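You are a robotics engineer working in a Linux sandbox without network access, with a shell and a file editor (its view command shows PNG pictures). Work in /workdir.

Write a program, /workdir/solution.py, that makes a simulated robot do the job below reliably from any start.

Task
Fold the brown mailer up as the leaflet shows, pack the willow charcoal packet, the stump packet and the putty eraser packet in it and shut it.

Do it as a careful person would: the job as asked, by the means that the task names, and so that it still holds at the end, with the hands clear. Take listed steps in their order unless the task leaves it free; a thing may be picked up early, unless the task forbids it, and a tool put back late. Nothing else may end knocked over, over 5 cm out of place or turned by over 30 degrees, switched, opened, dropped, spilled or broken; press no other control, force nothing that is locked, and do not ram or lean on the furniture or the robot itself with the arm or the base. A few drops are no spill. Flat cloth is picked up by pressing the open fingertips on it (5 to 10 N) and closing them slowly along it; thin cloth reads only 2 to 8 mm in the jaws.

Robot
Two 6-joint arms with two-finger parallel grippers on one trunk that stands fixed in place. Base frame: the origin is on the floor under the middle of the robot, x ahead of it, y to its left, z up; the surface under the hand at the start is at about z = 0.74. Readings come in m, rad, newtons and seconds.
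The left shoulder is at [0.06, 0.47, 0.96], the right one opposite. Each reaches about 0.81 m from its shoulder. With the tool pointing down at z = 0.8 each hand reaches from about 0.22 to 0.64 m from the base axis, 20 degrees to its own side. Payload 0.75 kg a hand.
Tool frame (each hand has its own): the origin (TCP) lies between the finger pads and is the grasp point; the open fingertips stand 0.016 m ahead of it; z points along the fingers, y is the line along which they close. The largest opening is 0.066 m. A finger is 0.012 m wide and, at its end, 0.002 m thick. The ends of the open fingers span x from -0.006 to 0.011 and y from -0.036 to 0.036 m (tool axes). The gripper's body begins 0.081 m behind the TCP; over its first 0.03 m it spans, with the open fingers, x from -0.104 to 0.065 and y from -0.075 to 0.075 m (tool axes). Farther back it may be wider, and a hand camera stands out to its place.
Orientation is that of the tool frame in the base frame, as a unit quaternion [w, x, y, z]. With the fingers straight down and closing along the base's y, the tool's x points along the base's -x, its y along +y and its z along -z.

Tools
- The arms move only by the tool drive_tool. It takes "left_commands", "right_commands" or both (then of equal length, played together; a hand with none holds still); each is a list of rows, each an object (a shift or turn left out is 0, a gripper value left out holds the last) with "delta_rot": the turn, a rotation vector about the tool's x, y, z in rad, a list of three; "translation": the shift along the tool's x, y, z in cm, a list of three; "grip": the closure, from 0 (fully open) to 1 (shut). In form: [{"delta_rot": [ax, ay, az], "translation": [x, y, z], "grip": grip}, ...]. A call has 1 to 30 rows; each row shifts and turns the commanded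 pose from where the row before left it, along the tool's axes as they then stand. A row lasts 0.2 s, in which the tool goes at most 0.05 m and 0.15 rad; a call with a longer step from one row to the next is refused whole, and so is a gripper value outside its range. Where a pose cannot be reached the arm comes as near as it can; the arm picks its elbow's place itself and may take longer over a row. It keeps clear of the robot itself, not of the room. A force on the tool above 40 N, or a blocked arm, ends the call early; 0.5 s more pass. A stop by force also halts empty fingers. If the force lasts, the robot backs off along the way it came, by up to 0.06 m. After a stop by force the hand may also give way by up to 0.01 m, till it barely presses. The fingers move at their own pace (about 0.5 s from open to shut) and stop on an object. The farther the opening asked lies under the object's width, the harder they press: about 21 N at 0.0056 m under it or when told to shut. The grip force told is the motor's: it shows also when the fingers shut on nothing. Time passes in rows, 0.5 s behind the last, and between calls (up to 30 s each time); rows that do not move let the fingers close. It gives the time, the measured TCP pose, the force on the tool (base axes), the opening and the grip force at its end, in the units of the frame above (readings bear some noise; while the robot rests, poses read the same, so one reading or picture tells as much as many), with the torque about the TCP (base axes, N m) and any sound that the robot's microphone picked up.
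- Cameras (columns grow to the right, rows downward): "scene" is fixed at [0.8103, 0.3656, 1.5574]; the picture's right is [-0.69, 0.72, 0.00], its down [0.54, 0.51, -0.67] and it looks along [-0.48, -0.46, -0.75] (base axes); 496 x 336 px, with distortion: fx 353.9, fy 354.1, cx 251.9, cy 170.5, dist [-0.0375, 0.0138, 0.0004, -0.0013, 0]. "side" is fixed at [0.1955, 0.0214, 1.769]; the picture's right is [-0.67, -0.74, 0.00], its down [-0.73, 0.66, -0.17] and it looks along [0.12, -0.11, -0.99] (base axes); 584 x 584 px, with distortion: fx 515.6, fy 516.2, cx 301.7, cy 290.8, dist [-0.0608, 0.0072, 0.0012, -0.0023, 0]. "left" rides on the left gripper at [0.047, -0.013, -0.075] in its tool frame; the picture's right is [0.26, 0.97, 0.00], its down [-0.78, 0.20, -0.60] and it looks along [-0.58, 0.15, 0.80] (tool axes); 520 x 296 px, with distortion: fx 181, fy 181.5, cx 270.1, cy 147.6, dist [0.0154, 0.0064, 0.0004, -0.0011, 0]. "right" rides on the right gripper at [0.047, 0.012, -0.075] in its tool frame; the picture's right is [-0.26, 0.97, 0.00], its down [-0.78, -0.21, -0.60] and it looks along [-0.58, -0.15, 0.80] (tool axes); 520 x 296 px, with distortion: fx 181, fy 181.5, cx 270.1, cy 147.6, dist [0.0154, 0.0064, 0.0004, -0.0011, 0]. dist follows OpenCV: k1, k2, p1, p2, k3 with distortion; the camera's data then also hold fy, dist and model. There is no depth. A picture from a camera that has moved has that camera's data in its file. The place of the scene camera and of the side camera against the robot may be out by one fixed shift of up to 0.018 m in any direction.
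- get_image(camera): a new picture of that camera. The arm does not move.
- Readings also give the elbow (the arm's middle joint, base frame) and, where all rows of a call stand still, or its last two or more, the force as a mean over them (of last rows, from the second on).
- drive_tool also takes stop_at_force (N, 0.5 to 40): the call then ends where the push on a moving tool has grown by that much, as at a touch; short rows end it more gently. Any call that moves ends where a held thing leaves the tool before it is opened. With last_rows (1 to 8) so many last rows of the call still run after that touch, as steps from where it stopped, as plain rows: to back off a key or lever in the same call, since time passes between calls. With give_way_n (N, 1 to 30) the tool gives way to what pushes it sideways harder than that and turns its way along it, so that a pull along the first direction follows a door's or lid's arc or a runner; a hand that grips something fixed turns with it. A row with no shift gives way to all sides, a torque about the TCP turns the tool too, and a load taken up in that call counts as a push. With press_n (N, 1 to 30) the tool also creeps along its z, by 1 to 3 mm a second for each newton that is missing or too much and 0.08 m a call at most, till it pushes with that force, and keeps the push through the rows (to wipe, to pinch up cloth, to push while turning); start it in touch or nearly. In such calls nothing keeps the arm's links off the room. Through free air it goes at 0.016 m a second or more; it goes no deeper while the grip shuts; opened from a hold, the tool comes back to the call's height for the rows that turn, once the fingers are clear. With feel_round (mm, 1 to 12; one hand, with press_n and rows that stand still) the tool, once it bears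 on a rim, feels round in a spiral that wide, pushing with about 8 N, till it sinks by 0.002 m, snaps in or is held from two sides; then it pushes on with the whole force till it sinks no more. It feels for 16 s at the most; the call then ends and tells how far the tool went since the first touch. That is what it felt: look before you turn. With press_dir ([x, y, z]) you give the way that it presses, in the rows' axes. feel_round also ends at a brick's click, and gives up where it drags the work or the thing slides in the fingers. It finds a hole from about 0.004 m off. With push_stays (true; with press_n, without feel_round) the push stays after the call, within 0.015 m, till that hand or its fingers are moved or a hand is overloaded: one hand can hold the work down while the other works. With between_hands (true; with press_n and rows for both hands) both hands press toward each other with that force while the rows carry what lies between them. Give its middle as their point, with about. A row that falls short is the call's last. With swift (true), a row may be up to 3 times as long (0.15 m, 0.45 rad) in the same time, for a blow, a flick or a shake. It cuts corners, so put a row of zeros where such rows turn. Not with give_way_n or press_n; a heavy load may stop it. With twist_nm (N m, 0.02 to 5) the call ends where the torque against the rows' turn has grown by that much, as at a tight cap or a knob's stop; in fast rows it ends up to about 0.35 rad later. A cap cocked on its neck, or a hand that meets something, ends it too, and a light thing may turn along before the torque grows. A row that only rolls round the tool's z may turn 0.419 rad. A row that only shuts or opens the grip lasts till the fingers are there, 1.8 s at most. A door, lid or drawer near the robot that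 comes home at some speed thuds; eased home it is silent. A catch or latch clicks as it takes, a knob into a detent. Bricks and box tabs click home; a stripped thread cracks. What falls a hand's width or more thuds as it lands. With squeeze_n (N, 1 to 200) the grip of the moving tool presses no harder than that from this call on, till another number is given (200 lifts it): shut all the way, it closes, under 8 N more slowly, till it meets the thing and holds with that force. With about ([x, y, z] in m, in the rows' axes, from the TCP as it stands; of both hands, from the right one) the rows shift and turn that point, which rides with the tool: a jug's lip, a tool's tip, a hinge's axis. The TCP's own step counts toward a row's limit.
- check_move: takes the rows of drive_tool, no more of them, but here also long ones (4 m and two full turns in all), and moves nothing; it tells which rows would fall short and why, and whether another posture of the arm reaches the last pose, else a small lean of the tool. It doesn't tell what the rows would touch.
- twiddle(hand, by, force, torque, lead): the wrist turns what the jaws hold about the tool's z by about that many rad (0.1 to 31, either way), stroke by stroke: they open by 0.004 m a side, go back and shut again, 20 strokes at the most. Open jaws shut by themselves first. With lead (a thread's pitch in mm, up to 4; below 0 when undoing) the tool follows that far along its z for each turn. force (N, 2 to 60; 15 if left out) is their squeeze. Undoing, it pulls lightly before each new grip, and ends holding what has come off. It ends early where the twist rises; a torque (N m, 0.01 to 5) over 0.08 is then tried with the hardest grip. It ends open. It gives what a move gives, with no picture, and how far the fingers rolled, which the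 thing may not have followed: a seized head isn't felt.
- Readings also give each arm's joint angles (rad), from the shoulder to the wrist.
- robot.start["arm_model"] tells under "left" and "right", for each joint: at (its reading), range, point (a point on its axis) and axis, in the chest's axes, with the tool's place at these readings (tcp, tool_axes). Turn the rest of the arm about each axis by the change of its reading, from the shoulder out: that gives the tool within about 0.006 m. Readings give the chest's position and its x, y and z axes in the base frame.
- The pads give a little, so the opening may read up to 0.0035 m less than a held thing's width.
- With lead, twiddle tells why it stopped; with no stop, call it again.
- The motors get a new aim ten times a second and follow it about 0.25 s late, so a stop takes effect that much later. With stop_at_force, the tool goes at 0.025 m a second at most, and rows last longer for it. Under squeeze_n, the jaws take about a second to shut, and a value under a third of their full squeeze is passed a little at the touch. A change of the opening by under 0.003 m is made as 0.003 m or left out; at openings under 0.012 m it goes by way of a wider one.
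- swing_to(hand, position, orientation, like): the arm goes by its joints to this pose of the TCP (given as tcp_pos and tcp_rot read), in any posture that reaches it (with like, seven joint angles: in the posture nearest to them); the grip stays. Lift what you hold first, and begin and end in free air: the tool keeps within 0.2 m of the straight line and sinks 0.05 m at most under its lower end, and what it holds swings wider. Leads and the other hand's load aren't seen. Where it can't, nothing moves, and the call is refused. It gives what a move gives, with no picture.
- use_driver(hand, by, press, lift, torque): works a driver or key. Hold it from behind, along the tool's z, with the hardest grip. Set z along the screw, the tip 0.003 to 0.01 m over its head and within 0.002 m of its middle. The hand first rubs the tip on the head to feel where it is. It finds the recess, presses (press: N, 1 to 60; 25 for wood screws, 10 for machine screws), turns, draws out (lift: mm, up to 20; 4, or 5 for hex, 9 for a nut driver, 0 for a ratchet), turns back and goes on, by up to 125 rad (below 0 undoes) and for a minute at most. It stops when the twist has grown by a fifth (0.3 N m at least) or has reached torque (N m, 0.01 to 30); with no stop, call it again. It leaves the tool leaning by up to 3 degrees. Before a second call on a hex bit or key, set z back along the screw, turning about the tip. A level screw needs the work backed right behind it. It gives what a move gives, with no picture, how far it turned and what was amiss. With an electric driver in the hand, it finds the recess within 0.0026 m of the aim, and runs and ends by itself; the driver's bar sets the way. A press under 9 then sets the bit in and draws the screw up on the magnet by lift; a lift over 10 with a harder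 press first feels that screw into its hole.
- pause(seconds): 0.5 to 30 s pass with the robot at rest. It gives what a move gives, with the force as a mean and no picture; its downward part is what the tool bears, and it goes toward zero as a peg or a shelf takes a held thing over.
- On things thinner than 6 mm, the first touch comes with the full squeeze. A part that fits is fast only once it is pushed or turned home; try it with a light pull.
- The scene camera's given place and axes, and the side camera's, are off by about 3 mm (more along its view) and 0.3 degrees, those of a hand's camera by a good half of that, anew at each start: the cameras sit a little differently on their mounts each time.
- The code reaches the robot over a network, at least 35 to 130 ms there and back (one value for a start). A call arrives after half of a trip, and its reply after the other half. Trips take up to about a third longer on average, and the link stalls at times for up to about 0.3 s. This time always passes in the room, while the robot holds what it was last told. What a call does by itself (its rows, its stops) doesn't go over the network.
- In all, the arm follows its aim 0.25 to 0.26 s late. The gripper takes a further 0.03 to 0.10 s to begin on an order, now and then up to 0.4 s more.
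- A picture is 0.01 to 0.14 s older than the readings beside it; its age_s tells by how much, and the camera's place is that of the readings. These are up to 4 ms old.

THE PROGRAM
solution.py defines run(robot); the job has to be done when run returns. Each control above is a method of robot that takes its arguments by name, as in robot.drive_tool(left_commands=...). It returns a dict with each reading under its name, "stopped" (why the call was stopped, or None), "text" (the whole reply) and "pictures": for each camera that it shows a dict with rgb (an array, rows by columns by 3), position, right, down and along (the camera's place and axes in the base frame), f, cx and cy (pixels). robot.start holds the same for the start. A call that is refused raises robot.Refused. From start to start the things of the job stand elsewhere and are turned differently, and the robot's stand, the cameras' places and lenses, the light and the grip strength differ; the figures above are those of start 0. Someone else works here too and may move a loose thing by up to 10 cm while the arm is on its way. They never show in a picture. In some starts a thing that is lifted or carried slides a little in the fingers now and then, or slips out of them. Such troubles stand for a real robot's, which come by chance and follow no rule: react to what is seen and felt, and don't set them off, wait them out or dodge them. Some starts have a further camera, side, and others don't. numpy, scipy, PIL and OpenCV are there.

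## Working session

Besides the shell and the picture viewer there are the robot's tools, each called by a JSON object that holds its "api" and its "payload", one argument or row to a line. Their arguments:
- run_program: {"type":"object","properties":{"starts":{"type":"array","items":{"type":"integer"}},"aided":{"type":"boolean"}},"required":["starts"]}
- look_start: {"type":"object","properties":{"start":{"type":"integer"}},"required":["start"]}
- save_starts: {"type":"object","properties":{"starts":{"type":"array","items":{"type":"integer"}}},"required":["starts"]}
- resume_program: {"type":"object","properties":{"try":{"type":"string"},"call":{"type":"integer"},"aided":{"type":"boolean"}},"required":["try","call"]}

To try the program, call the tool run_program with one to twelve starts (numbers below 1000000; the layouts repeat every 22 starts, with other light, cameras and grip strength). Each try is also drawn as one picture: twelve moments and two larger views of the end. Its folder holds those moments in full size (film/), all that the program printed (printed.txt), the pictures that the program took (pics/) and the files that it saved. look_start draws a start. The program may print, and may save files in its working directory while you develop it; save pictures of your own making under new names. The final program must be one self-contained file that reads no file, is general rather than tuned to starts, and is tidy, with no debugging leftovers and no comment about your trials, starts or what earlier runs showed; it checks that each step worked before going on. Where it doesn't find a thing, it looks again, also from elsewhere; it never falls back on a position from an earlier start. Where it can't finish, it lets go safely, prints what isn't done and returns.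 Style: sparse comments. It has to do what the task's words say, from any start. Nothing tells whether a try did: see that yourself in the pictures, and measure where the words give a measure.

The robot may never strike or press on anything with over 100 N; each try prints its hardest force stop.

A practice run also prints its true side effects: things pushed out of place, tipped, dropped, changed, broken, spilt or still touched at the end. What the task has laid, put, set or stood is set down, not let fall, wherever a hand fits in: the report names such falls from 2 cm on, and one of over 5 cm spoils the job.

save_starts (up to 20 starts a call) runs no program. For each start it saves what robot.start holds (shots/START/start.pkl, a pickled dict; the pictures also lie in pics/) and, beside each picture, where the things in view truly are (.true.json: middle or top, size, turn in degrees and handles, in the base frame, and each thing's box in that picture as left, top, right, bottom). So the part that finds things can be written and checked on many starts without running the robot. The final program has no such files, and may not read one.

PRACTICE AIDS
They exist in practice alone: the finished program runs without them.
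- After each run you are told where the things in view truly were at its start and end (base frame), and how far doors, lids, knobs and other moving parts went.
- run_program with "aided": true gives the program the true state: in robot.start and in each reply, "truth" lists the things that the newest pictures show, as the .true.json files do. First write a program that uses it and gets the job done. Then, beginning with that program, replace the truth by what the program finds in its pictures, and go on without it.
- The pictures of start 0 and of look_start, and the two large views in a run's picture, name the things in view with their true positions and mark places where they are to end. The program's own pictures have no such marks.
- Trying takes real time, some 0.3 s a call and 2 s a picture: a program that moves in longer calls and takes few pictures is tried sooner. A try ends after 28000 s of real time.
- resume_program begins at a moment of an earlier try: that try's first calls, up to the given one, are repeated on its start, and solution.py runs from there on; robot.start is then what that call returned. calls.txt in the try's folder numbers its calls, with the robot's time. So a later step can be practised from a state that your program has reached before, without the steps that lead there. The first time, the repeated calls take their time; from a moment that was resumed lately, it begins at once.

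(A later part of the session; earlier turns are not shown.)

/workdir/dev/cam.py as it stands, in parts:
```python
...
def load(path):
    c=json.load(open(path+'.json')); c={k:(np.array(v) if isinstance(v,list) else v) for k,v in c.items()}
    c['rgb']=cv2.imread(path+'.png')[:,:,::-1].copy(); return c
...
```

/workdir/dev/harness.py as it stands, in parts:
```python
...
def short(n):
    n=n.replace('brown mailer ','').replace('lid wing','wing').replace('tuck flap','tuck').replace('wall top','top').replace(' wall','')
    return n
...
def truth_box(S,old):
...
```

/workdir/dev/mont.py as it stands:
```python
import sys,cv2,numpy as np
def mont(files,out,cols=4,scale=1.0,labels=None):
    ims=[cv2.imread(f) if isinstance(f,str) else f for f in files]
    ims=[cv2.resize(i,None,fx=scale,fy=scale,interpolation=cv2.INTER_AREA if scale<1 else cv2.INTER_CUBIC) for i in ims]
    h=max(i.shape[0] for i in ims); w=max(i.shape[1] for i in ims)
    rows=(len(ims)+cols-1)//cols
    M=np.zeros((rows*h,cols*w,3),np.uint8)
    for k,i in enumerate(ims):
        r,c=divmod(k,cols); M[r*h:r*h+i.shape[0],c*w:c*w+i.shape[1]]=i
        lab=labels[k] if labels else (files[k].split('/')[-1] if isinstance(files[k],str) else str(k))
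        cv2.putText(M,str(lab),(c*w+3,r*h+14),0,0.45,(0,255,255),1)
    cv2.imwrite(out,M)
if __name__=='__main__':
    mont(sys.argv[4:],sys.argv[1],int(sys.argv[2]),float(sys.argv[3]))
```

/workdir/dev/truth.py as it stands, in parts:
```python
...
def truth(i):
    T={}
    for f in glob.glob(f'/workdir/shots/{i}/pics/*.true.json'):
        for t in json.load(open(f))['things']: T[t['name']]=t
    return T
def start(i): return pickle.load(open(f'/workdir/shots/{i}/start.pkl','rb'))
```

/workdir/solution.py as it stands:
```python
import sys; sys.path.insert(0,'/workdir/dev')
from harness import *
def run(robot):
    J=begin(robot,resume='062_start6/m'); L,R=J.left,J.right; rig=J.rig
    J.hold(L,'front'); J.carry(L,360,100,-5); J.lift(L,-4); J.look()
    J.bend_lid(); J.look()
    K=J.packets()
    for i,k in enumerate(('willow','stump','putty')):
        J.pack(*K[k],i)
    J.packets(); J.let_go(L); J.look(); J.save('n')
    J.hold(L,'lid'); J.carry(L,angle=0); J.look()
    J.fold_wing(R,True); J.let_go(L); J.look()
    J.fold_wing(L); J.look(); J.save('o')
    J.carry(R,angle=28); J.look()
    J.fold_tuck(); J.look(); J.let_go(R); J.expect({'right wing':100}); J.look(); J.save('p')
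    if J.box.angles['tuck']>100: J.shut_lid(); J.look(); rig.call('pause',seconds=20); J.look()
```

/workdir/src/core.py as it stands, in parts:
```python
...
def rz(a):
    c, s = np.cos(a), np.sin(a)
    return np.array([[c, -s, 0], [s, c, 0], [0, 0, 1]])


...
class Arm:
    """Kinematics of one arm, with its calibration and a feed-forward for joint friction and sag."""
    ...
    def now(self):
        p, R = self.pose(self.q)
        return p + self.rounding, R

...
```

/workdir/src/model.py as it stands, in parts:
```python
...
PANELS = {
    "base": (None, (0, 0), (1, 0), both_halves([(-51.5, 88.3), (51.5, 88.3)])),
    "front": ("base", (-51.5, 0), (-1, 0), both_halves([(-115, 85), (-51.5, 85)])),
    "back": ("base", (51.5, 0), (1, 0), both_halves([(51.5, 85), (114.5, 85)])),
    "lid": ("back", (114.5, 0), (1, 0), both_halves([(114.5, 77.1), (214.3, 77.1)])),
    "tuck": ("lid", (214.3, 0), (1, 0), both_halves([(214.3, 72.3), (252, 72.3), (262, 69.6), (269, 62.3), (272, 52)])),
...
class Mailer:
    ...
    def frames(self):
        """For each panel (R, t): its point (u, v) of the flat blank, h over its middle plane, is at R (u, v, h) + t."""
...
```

View /workdir/v/m.png

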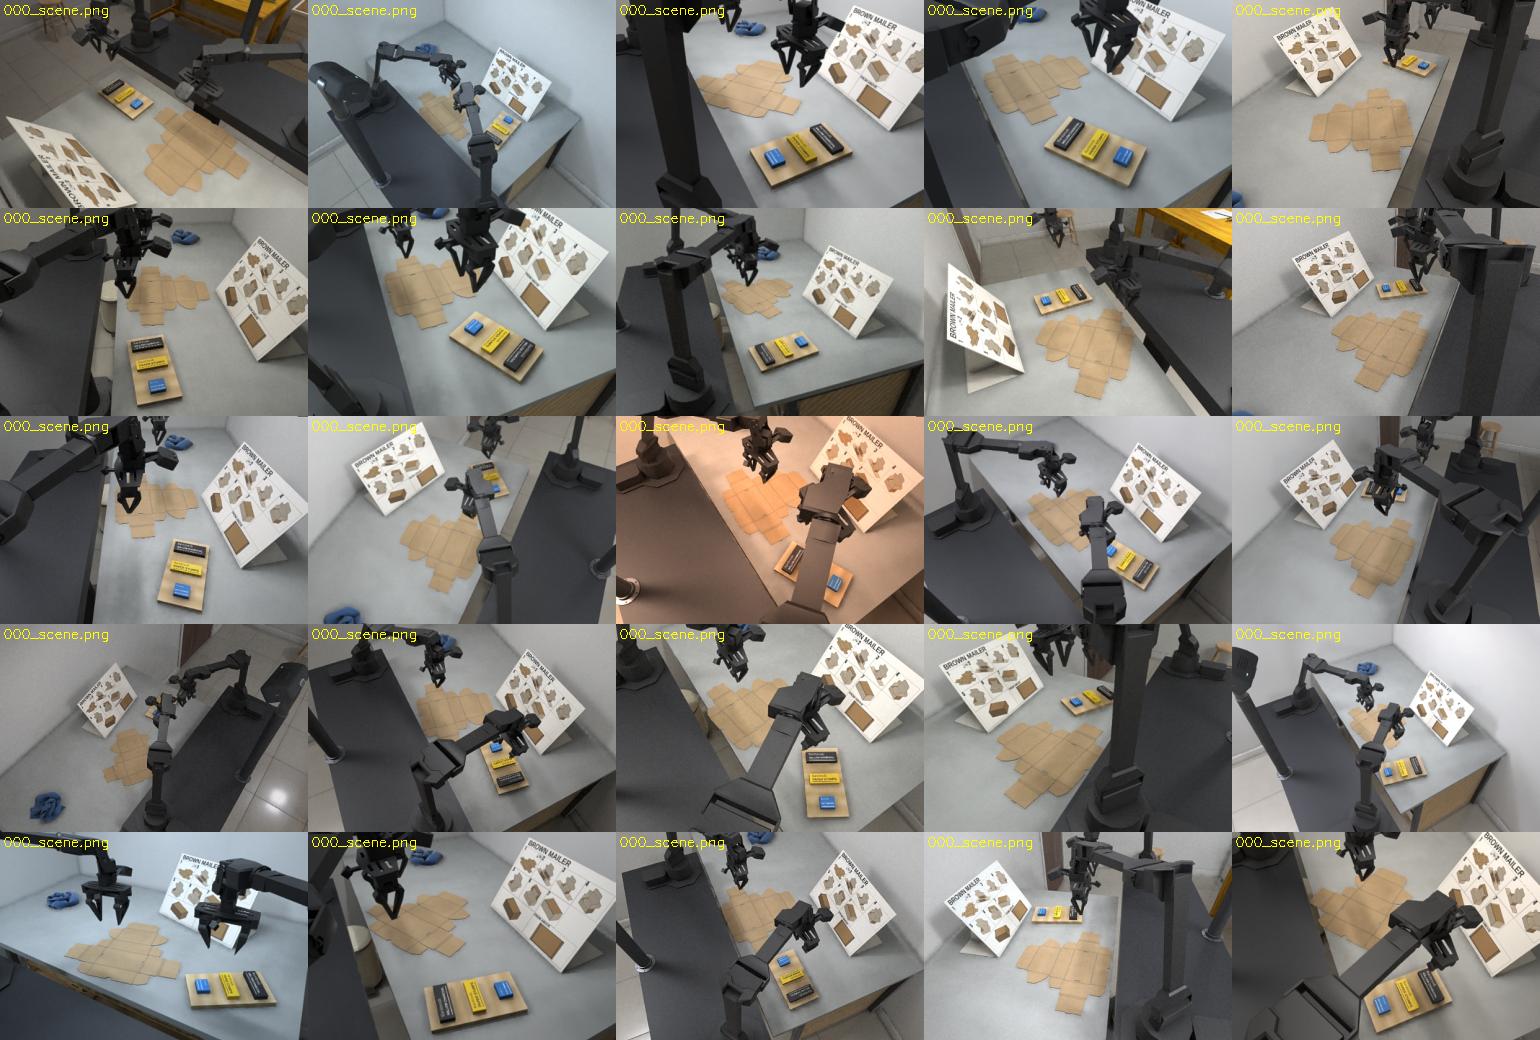

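```bash
cd /workdir && ls runs/062_start6/pics | grep png | tr '\n' ' ' | cut -c1-1500; python3 dev/mont.py v/m.png 3 1 $(ls runs/062_start6/pics/*left.png runs/062_start6/pics/*right.png | sort | head -15); python3 dev/mont.py v/m2.png 3 1 $(for i in 0 2 4 12 15 20; do echo shots/$i/pics/000_left.png shots/$i/pics/000_right.png; done)
```

```text
378_scene.png 393_side.png 394_left.png 395_right.png 396_scene.png 411_side.png 412_left.png 413_right.png 414_scene.png 419_side.png 420_left.png 421_right.png 422_scene.png 436_side.png 437_left.png 438_right.png 439_scene.png 444_side.png 445_left.png 446_right.png 447_scene.png 456_side.png 457_right.png 462_side.png 463_right.png 466_side.png 467_left.png 468_right.png 469_scene.png 476_side.png 477_left.png 478_right.png 479_scene.png 490_right.png 497_right.png 502_right.png 505_right.png 519_right.png 526_side.png 527_left.png 528_right.png 529_scene.png 
```

View /workdir/v/m.png

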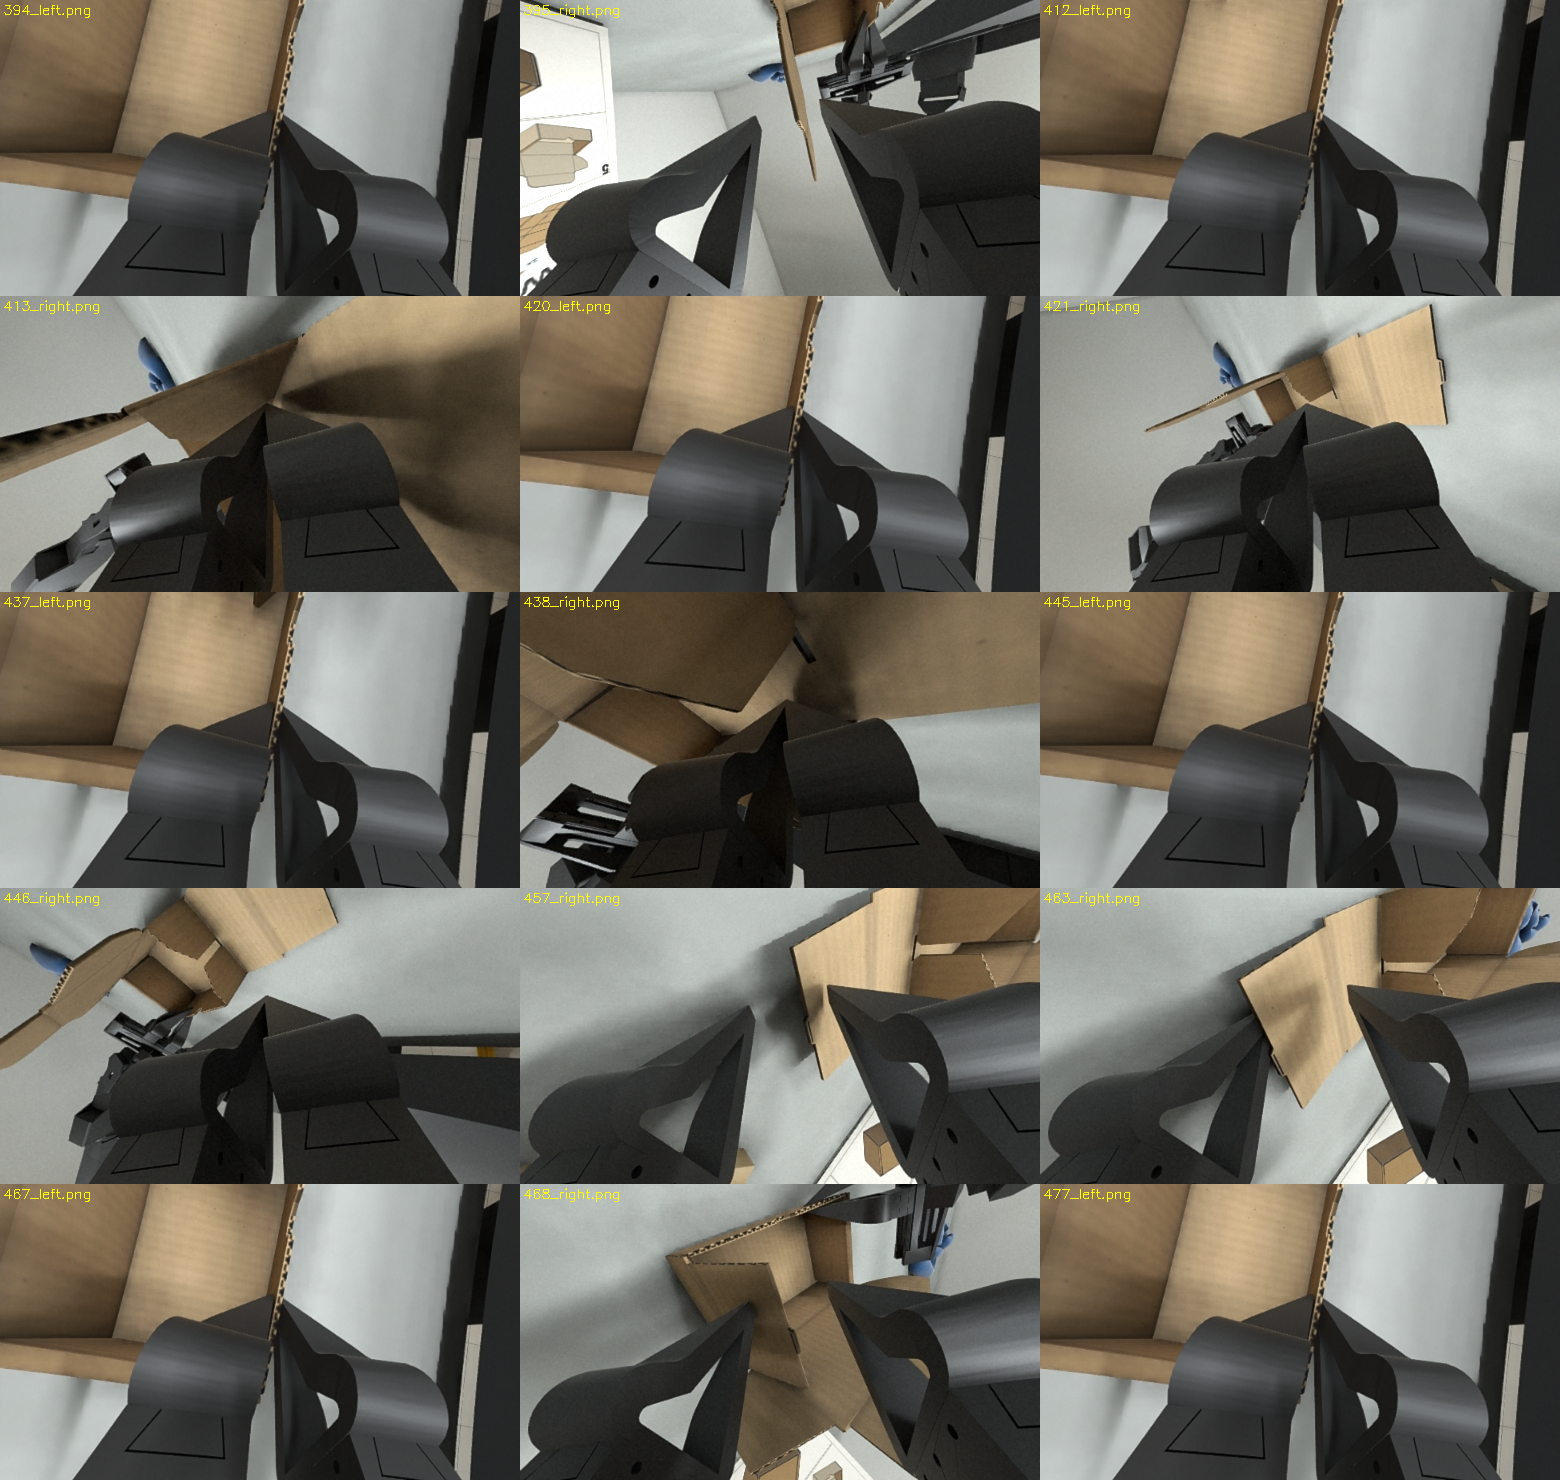

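View /workdir/v/m2.png

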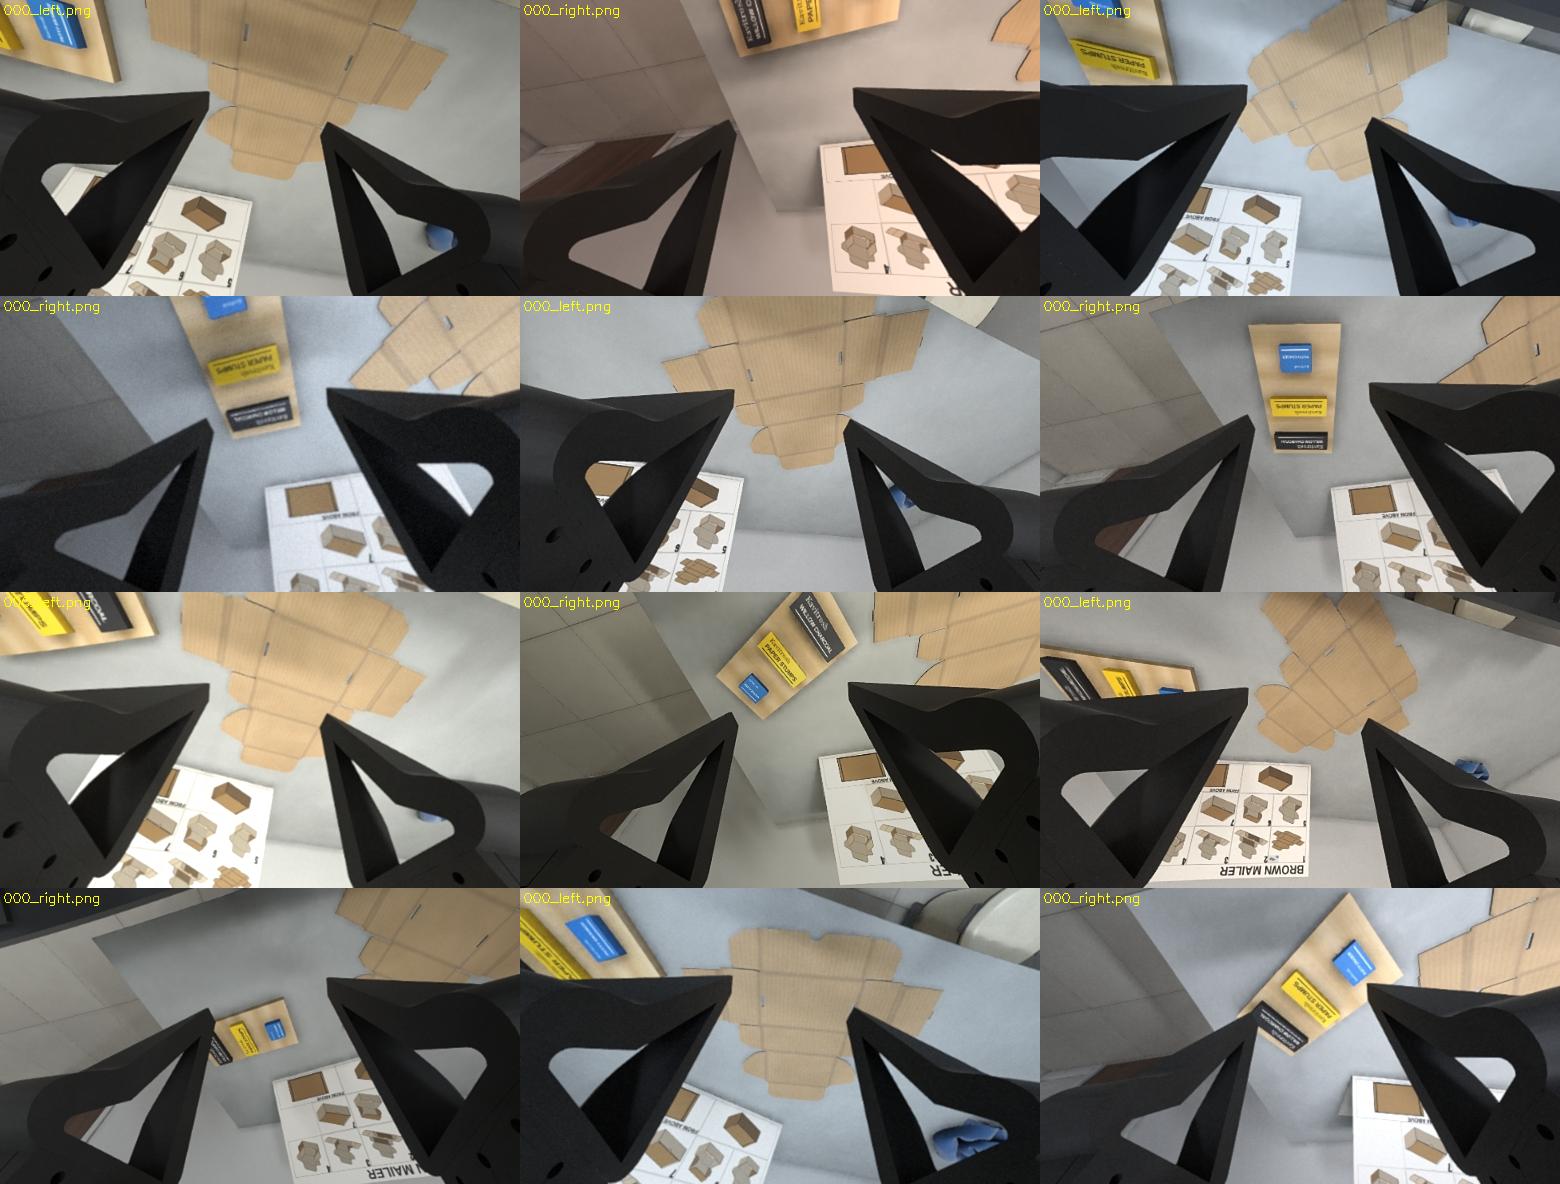

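```bash
cd /workdir && cat dev/truth.py && cat > /tmp/map.py <<'E'
import sys; sys.path[:0]=['/workdir/src','/workdir/dev']
from harness import *
from truth import truth
import cv2, mont
ims=[]
def px(p): p=np.array(p); return np.int32(np.stack([(500-p[...,1])*0.3,(760-p[...,0])*0.3],-1))
for i in range(22):
    T=truth(i); S={short(k):t for k,t in T.items()}; b=truth_box(S,None)
    K=[T[k] for k in T if 'packet' in k]; st=[T[k] for k in T if 'stump' in k]; c=1000*np.array(st[0]['centre'] if st else np.mean([p['centre'] for p in K],0)); M=rz(np.radians(K[0]['yaw']))
    im=np.full((190,300,3),255,np.uint8)
    for x in range(200,800,100): cv2.line(im,px([x,500]),px([x,-500]),(220,220,220))
    for y in range(-500,500,100): cv2.line(im,px([0,y]),px([800,y]),(220,220,220) if y else (150,150,150))
    F=b.frames()
    for n in PANELS: cv2.fillPoly(im,[px(np.c_[PANELS[n][3],np.zeros(len(PANELS[n][3]))]@F[n][0].T+F[n][1])],(120,170,220))
    cv2.fillPoly(im,[px(np.array([[70,130,0],[-70,130,0],[-70,-130,0],[70,-130,0]])@M.T+c)],(60,200,120))
    for k in K: cv2.circle(im,px(1000*np.array(k['centre'])),4,(0,0,0) if 'willow' in k['name'] else (0,220,255) if 'stump' in k['name'] else (255,0,0),-1)
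    if 'leaflet' in T:
        l=T['leaflet']; L=rz(np.radians(l['yaw'])); c=1000*np.array(l['centre']); s=500*np.array(l['size'])
        cv2.polylines(im,[px(np.array([[1,1,0],[-1,1,0],[-1,-1,0],[1,-1,0]])*s@L.T+c)],True,(0,0,255))
    print(i,'%.0f %.0f %.0f'%(b.x,b.y,b.yaw),[ (k,np.round(T[k]['centre'],3).tolist(),T[k]['yaw'],T[k].get('size')) for k in T if k=='leaflet'])
    ims.append(im)
mont.mont(ims,'/workdir/v/m.png',5)
E
python3 /tmp/map.py; grep -n "drag\|Mailer(" runs/023_start6/*.py runs/032_start6/*.py 2>/dev/null | head; head -5 runs/032_start6/log.txt | cut -c1-200; ls runs/023_start6
```

```text
import json,glob,pickle,numpy as np
def truth(i):
    T={}
    for f in glob.glob(f'/workdir/shots/{i}/pics/*.true.json'):
        for t in json.load(open(f))['things']: T[t['name']]=t
    return T
def start(i): return pickle.load(open(f'/workdir/shots/{i}/start.pkl','rb'))
0 308 128 1 []
1 321 181 -3 []
2 344 77 39 []
3 350 108 0 []
4 397 272 29 []
5 404 217 -2 []
6 311 45 -0 []
7 399 201 22 []
8 353 26 -38 []
9 350 115 -1 []
10 347 240 3 []
11 404 123 5 []
12 353 142 -1 []
13 403 254 3 []
14 346 265 -7 []
15 351 236 -33 []
16 320 79 -10 []
17 358 82 9 []
18 331 278 -7 []
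19 404 131 13 []
20 447 237 12 []
21 397 260 26 []
runs/023_start6/solution.py:6:    J.drag(Mailer(375,225,-5)); J.look('dragged')
runs/023_start6/solution.py:7:    J.drag(Mailer(375,235,-5)); J.look('dragged'); J.save('a')
    down #42 (374.8 227.2 -9.3)  tips [-77.3 137.9  -0.9] [-77.2  72.2   3.2] w 65.9 err [-1.3  0.4 -0.7] F [-4.6, 2.2, 5.8] 0.0
    50 #44 (375.4 223.4 -8.6)  tips [-76.6 134.6  -0.9] [-77.   84.8   2.2] w 49.9 err [-0.9  0.5 -1.2] F [-4.8, 2.3, 7.5] 0.1
    squeezed #47 (375.5 224.0 -8.7)  tips [-76.5 134.1  -0.8] [-75.9  89.3   1.9] w 44.9 err [-0.1  3.2  4.5] F [-10.5, 7.5, 34.3] 5.5
    45 #49 (375.3 223.7 -9.0) Lfrontear=48 tips [-75.6 118.   35. ] [-75.4  86.4   3.7] w 44.5 err [ 1.  -2.1  4.5] F [-5.0, 4.4, 18.0] 4.9
look #53 t52 (374.9 222.5 -8.7) Lfrontear=19 z 0.742 tilt 0
a.pkl
b.pkl
c.pkl
calls.txt
film
film.png
log.txt
pics
printed.txt
solution.py
```

View /workdir/v/m.png

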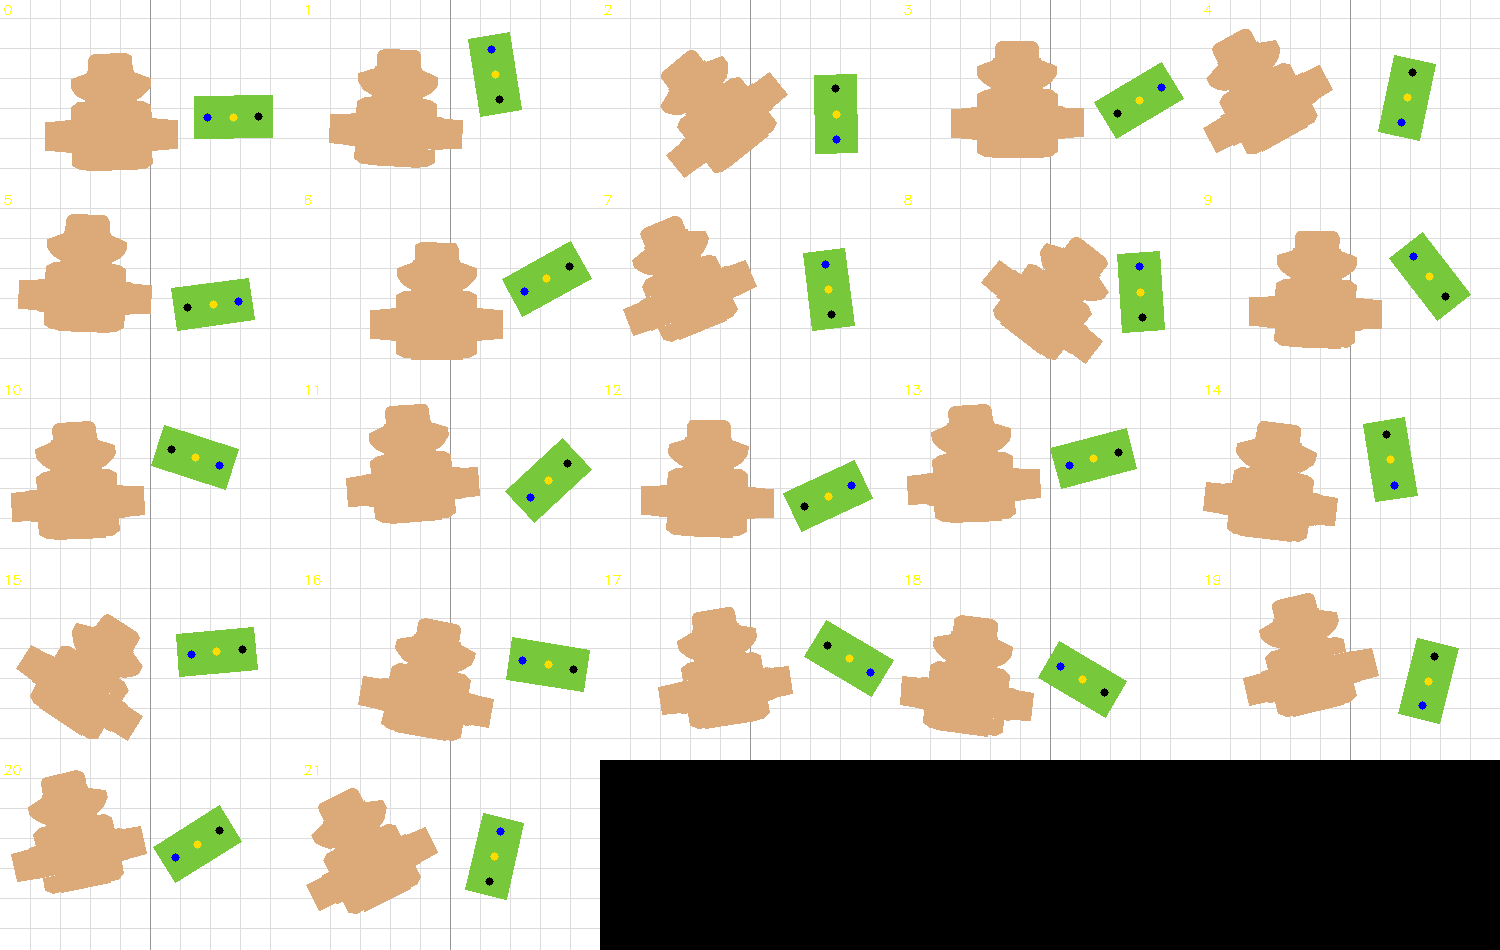

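```bash
cd /workdir && cat > /tmp/c.py <<'E'
import sys; sys.path[:0]=['/workdir/src','/workdir/dev']
from core import *
import pickle
np.set_printoptions(precision=3,suppress=True,linewidth=200)
for i in list(range(0,40,3)):
    s=pickle.load(open(f'/workdir/shots/{i}/start.pkl','rb'))
    for h in ('left','right'):
        c=s['pictures'][h]; a=Arm(h,s); p,R=a.now(); C=np.array([c['right'],c['down'],c['along']]).T
        print(i,h,c['rgb'].shape,c.get('model'),c['f'],c.get('fy'),c['cx'],c['cy'],c.get('dist'),(1000*np.array(c['position'])-p)@R,R.T@C[:,2],np.array(s[h+'_tcp_pos']))
print(s.keys(), c.keys())
E
python3 /tmp/c.py; sed -n 1,30p runs/020_start6/solution.py | cut -c1-200; ls runs | head -30 | tr '\n' ' '
```

```text
0 left (296, 520, 3) radial 181.0 181.5 270.1 147.6 [ 0.015  0.006  0.    -0.001  0.   ] [ 43.878 -12.123 -91.658] [-0.578  0.153  0.802] [0.338 0.1   0.978]
0 right (296, 520, 3) radial 181.0 181.5 270.1 147.6 [ 0.015  0.006  0.    -0.001  0.   ] [ 44.159  13.386 -90.602] [-0.578 -0.153  0.802] [ 0.426 -0.283  1.035]
3 left (296, 520, 3) radial 181.0 181.5 270.1 147.6 [ 0.015  0.006  0.    -0.001  0.   ] [ 42.624 -13.072 -91.806] [-0.577  0.153  0.802] [0.34  0.093 1.   ]
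3 right (296, 520, 3) radial 181.0 181.5 270.1 147.6 [ 0.015  0.006  0.    -0.001  0.   ] [ 43.208  11.532 -90.753] [-0.578 -0.153  0.802] [ 0.416 -0.316  1.07 ]
6 left (296, 520, 3) radial 181.0 181.5 270.1 147.6 [ 0.015  0.006  0.    -0.001  0.   ] [ 43.231 -13.507 -91.655] [-0.577  0.153  0.802] [0.287 0.013 0.945]
6 right (296, 520, 3) radial 181.0 181.5 270.1 147.6 [ 0.015  0.006  0.    -0.001  0.   ] [ 43.634  11.294 -90.661] [-0.577 -0.153  0.802] [ 0.354 -0.356  1.065]
9 left (296, 520, 3) radial 181.0 181.5 270.1 147.6 [ 0.015  0.006  0.    -0.001  0.   ] [ 43.521 -11.87  -91.71 ] [-0.576  0.156  0.802] [0.278 0.078 1.048]
9 right (296, 520, 3) radial 181.0 181.5 270.1 147.6 [ 0.015  0.006  0.    -0.001  0.   ] [ 43.146  13.562 -90.634] [-0.578 -0.151  0.802] [ 0.407 -0.223  1.005]
12 left (296, 520, 3) radial 181.0 181.5 270.1 147.6 [ 0.015  0.006  0.    -0.001  0.   ] [ 42.642 -12.027 -91.456] [-0.576  0.155  0.803] [0.347 0.06  1.011]
12 right (296, 520, 3) radial 181.0 181.5 270.1 147.6 [ 0.015  0.006  0.    -0.001  0.   ] [ 42.154  12.657 -90.833] [-0.576 -0.153  0.803] [ 0.342 -0.239  1.071]
15 left (296, 520, 3) radial 181.0 181.5 270.1 147.6 [ 0.015  0.006  0.    -0.001  0.   ] [ 43.328 -13.258 -91.525] [-0.577  0.154  0.802] [0.269 0.106 1.073]
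15 right (296, 520, 3) radial 181.0 181.5 270.1 147.6 [ 0.015  0.006  0.    -0.001  0.   ] [ 43.655  11.222 -90.616] [-0.576 -0.155  0.803] [ 0.266 -0.112  1.067]
18 left (296, 520, 3) radial 181.0 181.5 270.1 147.6 [ 0.015  0.006  0.    -0.001  0.   ] [ 43.817 -12.328 -91.606] [-0.579  0.152  0.801] [0.342 0.24  1.075]
18 right (296, 520, 3) radial 181.0 181.5 270.1 147.6 [ 0.015  0.006  0.    -0.001  0.   ] [ 43.762  13.554 -90.939] [-0.576 -0.156  0.802] [ 0.35  -0.039  0.983]
21 left (296, 520, 3) radial 181.0 181.5 270.1 147.6 [ 0.015  0.006  0.    -0.001  0.   ] [ 43.648 -13.177 -91.884] [-0.579  0.153  0.801] [0.361 0.21  1.007]
21 right (296, 520, 3) radial 181.0 181.5 270.1 147.6 [ 0.015  0.006  0.    -0.001  0.   ] [ 43.964  11.526 -90.838] [-0.579 -0.153  0.801] [ 0.278 -0.074  1.064]
24 left (296, 520, 3) radial 181.0 181.5 270.1 147.6 [ 0.015  0.006  0.    -0.001  0.   ] [ 43.954 -11.913 -91.689] [-0.579  0.153  0.801] [0.351 0.031 1.026]
24 right (296, 520, 3) radial 181.0 181.5 270.1 147.6 [ 0.015  0.006  0.    -0.001  0.   ] [ 43.591  13.756 -90.559] [-0.578 -0.152  0.802] [ 0.417 -0.28   1.   ]
27 left (296, 520, 3) radial 181.0 181.5 270.1 147.6 [ 0.015  0.006  0.    -0.001  0.   ] [ 43.726 -12.59  -91.713] [-0.576  0.155  0.803] [0.32  0.149 1.02 ]
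27 right (296, 520, 3) radial 181.0 181.5 270.1 147.6 [ 0.015  0.006  0.    -0.001  0.   ] [ 44.317  12.642 -90.9  ] [-0.578 -0.152  0.802] [ 0.262 -0.122  1.069]
30 left (296, 520, 3) radial 181.0 181.5 270.1 147.6 [ 0.015  0.006  0.    -0.001  0.   ] [ 43.398 -11.777 -91.466] [-0.577  0.153  0.802] [0.352 0.002 0.978]
30 right (296, 520, 3) radial 181.0 181.5 270.1 147.6 [ 0.015  0.006  0.    -0.001  0.   ] [ 42.756  13.976 -90.834] [-0.576 -0.153  0.803] [ 0.403 -0.439  0.994]
33 left (296, 520, 3) radial 181.0 181.5 270.1 147.6 [ 0.015  0.006  0.    -0.001  0.   ] [ 43.527 -13.257 -91.442] [-0.579  0.153  0.801] [0.287 0.026 1.067]
33 right (296, 520, 3) radial 181.0 181.5 270.1 147.6 [ 0.015  0.006  0.    -0.001  0.   ] [ 43.702  11.58  -90.89 ] [-0.578 -0.155  0.801] [ 0.393 -0.318  1.062]
36 left (296, 520, 3) radial 181.0 181.5 270.1 147.6 [ 0.015  0.006  0.    -0.001  0.   ] [ 42.561 -12.106 -91.738] [-0.577  0.154  0.802] [0.356 0.217 1.052]
36 right (296, 520, 3) radial 181.0 181.5 270.1 147.6 [ 0.015  0.006  0.    -0.001  0.   ] [ 41.875  13.069 -90.62 ] [-0.577 -0.153  0.802] [ 0.342 -0.083  0.974]
39 left (296, 520, 3) radial 181.0 181.5 270.1 147.6 [ 0.015  0.006  0.    -0.001  0.   ] [ 43.013 -11.499 -91.625] [-0.576  0.153  0.803] [0.289 0.005 1.069]
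39 right (296, 520, 3) radial 181.0 181.5 270.1 147.6 [ 0.015  0.006  0.    -0.001  0.   ] [ 42.445  13.201 -90.671] [-0.577 -0.152  0.802] [ 0.394 -0.387  1.071]
dict_keys(['stopped', 'text', 't', 'left_tcp_pos', 'left_tcp_rot', 'left_contact_force', 'left_ft_torque', 'left_gripper_width', 'left_grip_force', 'left_joint angles', 'left_elbow', 'right_tcp_pos', 'right_tcp_rot', 'right_contact_force', 'right_ft_torque', 'right_gripper_width', 'right_grip_force', 'right_joint angles', 'right_elbow', 'chest position', 'chest axes', 'pictures', 'arm_model']) dict_keys(['position', 'right', 'down', 'along', 'f', 'cx', 'cy', 'fy', 'dist', 'model', 'age_s', 'rgb'])
import sys; sys.path.insert(0,'/workdir/dev')
from lib import *
def run(robot):
    B=Bot(robot,CAL6,'/workdir/runs/019_start6/a.pkl'); L,Rr=B.A['left'],B.A['right']; W=B.W; B.check=False
    def rep(t):
        B.pic('left'); S=dict(B.seen); m=B.T['brown mailer']
        B.P(t,B.n,'t',B.t,'at',B.loc('left'),'F',L.F,'w',L.w,L.gf,{k:t['now'] for k,t in S.items() if abs(t.get('now',0))>0.2},m['centre'],m['yaw'],m.get('tilt'))
    u,az,roll=15,-90,-90
    B.go('left',(W(u,150,36),None)); rep('90')
    B.wait(30); B.wait(30); rep('90')
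    B.go('left',[(L.aim()[0],None)]*3,grip=0); rep('open')
    B.go('left',[(W(u,170,90),None),(W(u,250,90),B.R(az,30,roll))],grip=0); B.locate(('side','left'))
    R=lean(75,45,0); B.check=True
    B.go('right',[(W(0,-30,80),R),(W(0,-30,14),R)],grip=1); B.settle('right')
    B.go('right',(W(0,-30,-2),R),step=0.003); B.locate(('left',)); B.save('a')
    def arc(a0,a1,rho=48):
        return [(W(u,158.1+rho*np.cos(np.radians(a))+3*np.sin(np.radians(a)),1.4+rho*np.sin(np.radians(a))-3*np.cos(np.radians(a))),B.R(az,np.interp(a,[50,140],[50,10]),roll)) for a in np.linspace(a0,
    for a in (135,155,175):
        B.go('left',[(W(u,225,15),B.R(az,50,roll))],grip=1)
        B.go('left',arc(25,a)); rep(a)
        B.go('left',arc(a,50)); rep('back')
003_start0 004_start3 004_start6 005_start6 006_start6 007_start6 008_start6 009_start6 010_start6 011_start6 012_start6 013_start6 014_start6 015_start6 016_start6 017_start6 018_start6 019_start6 020_start6 021_start6 022_start6 023_start6 024_start6 025_start6 026_start6 027_start6 028_start6 029_start6 030_start6 031_start6 
```

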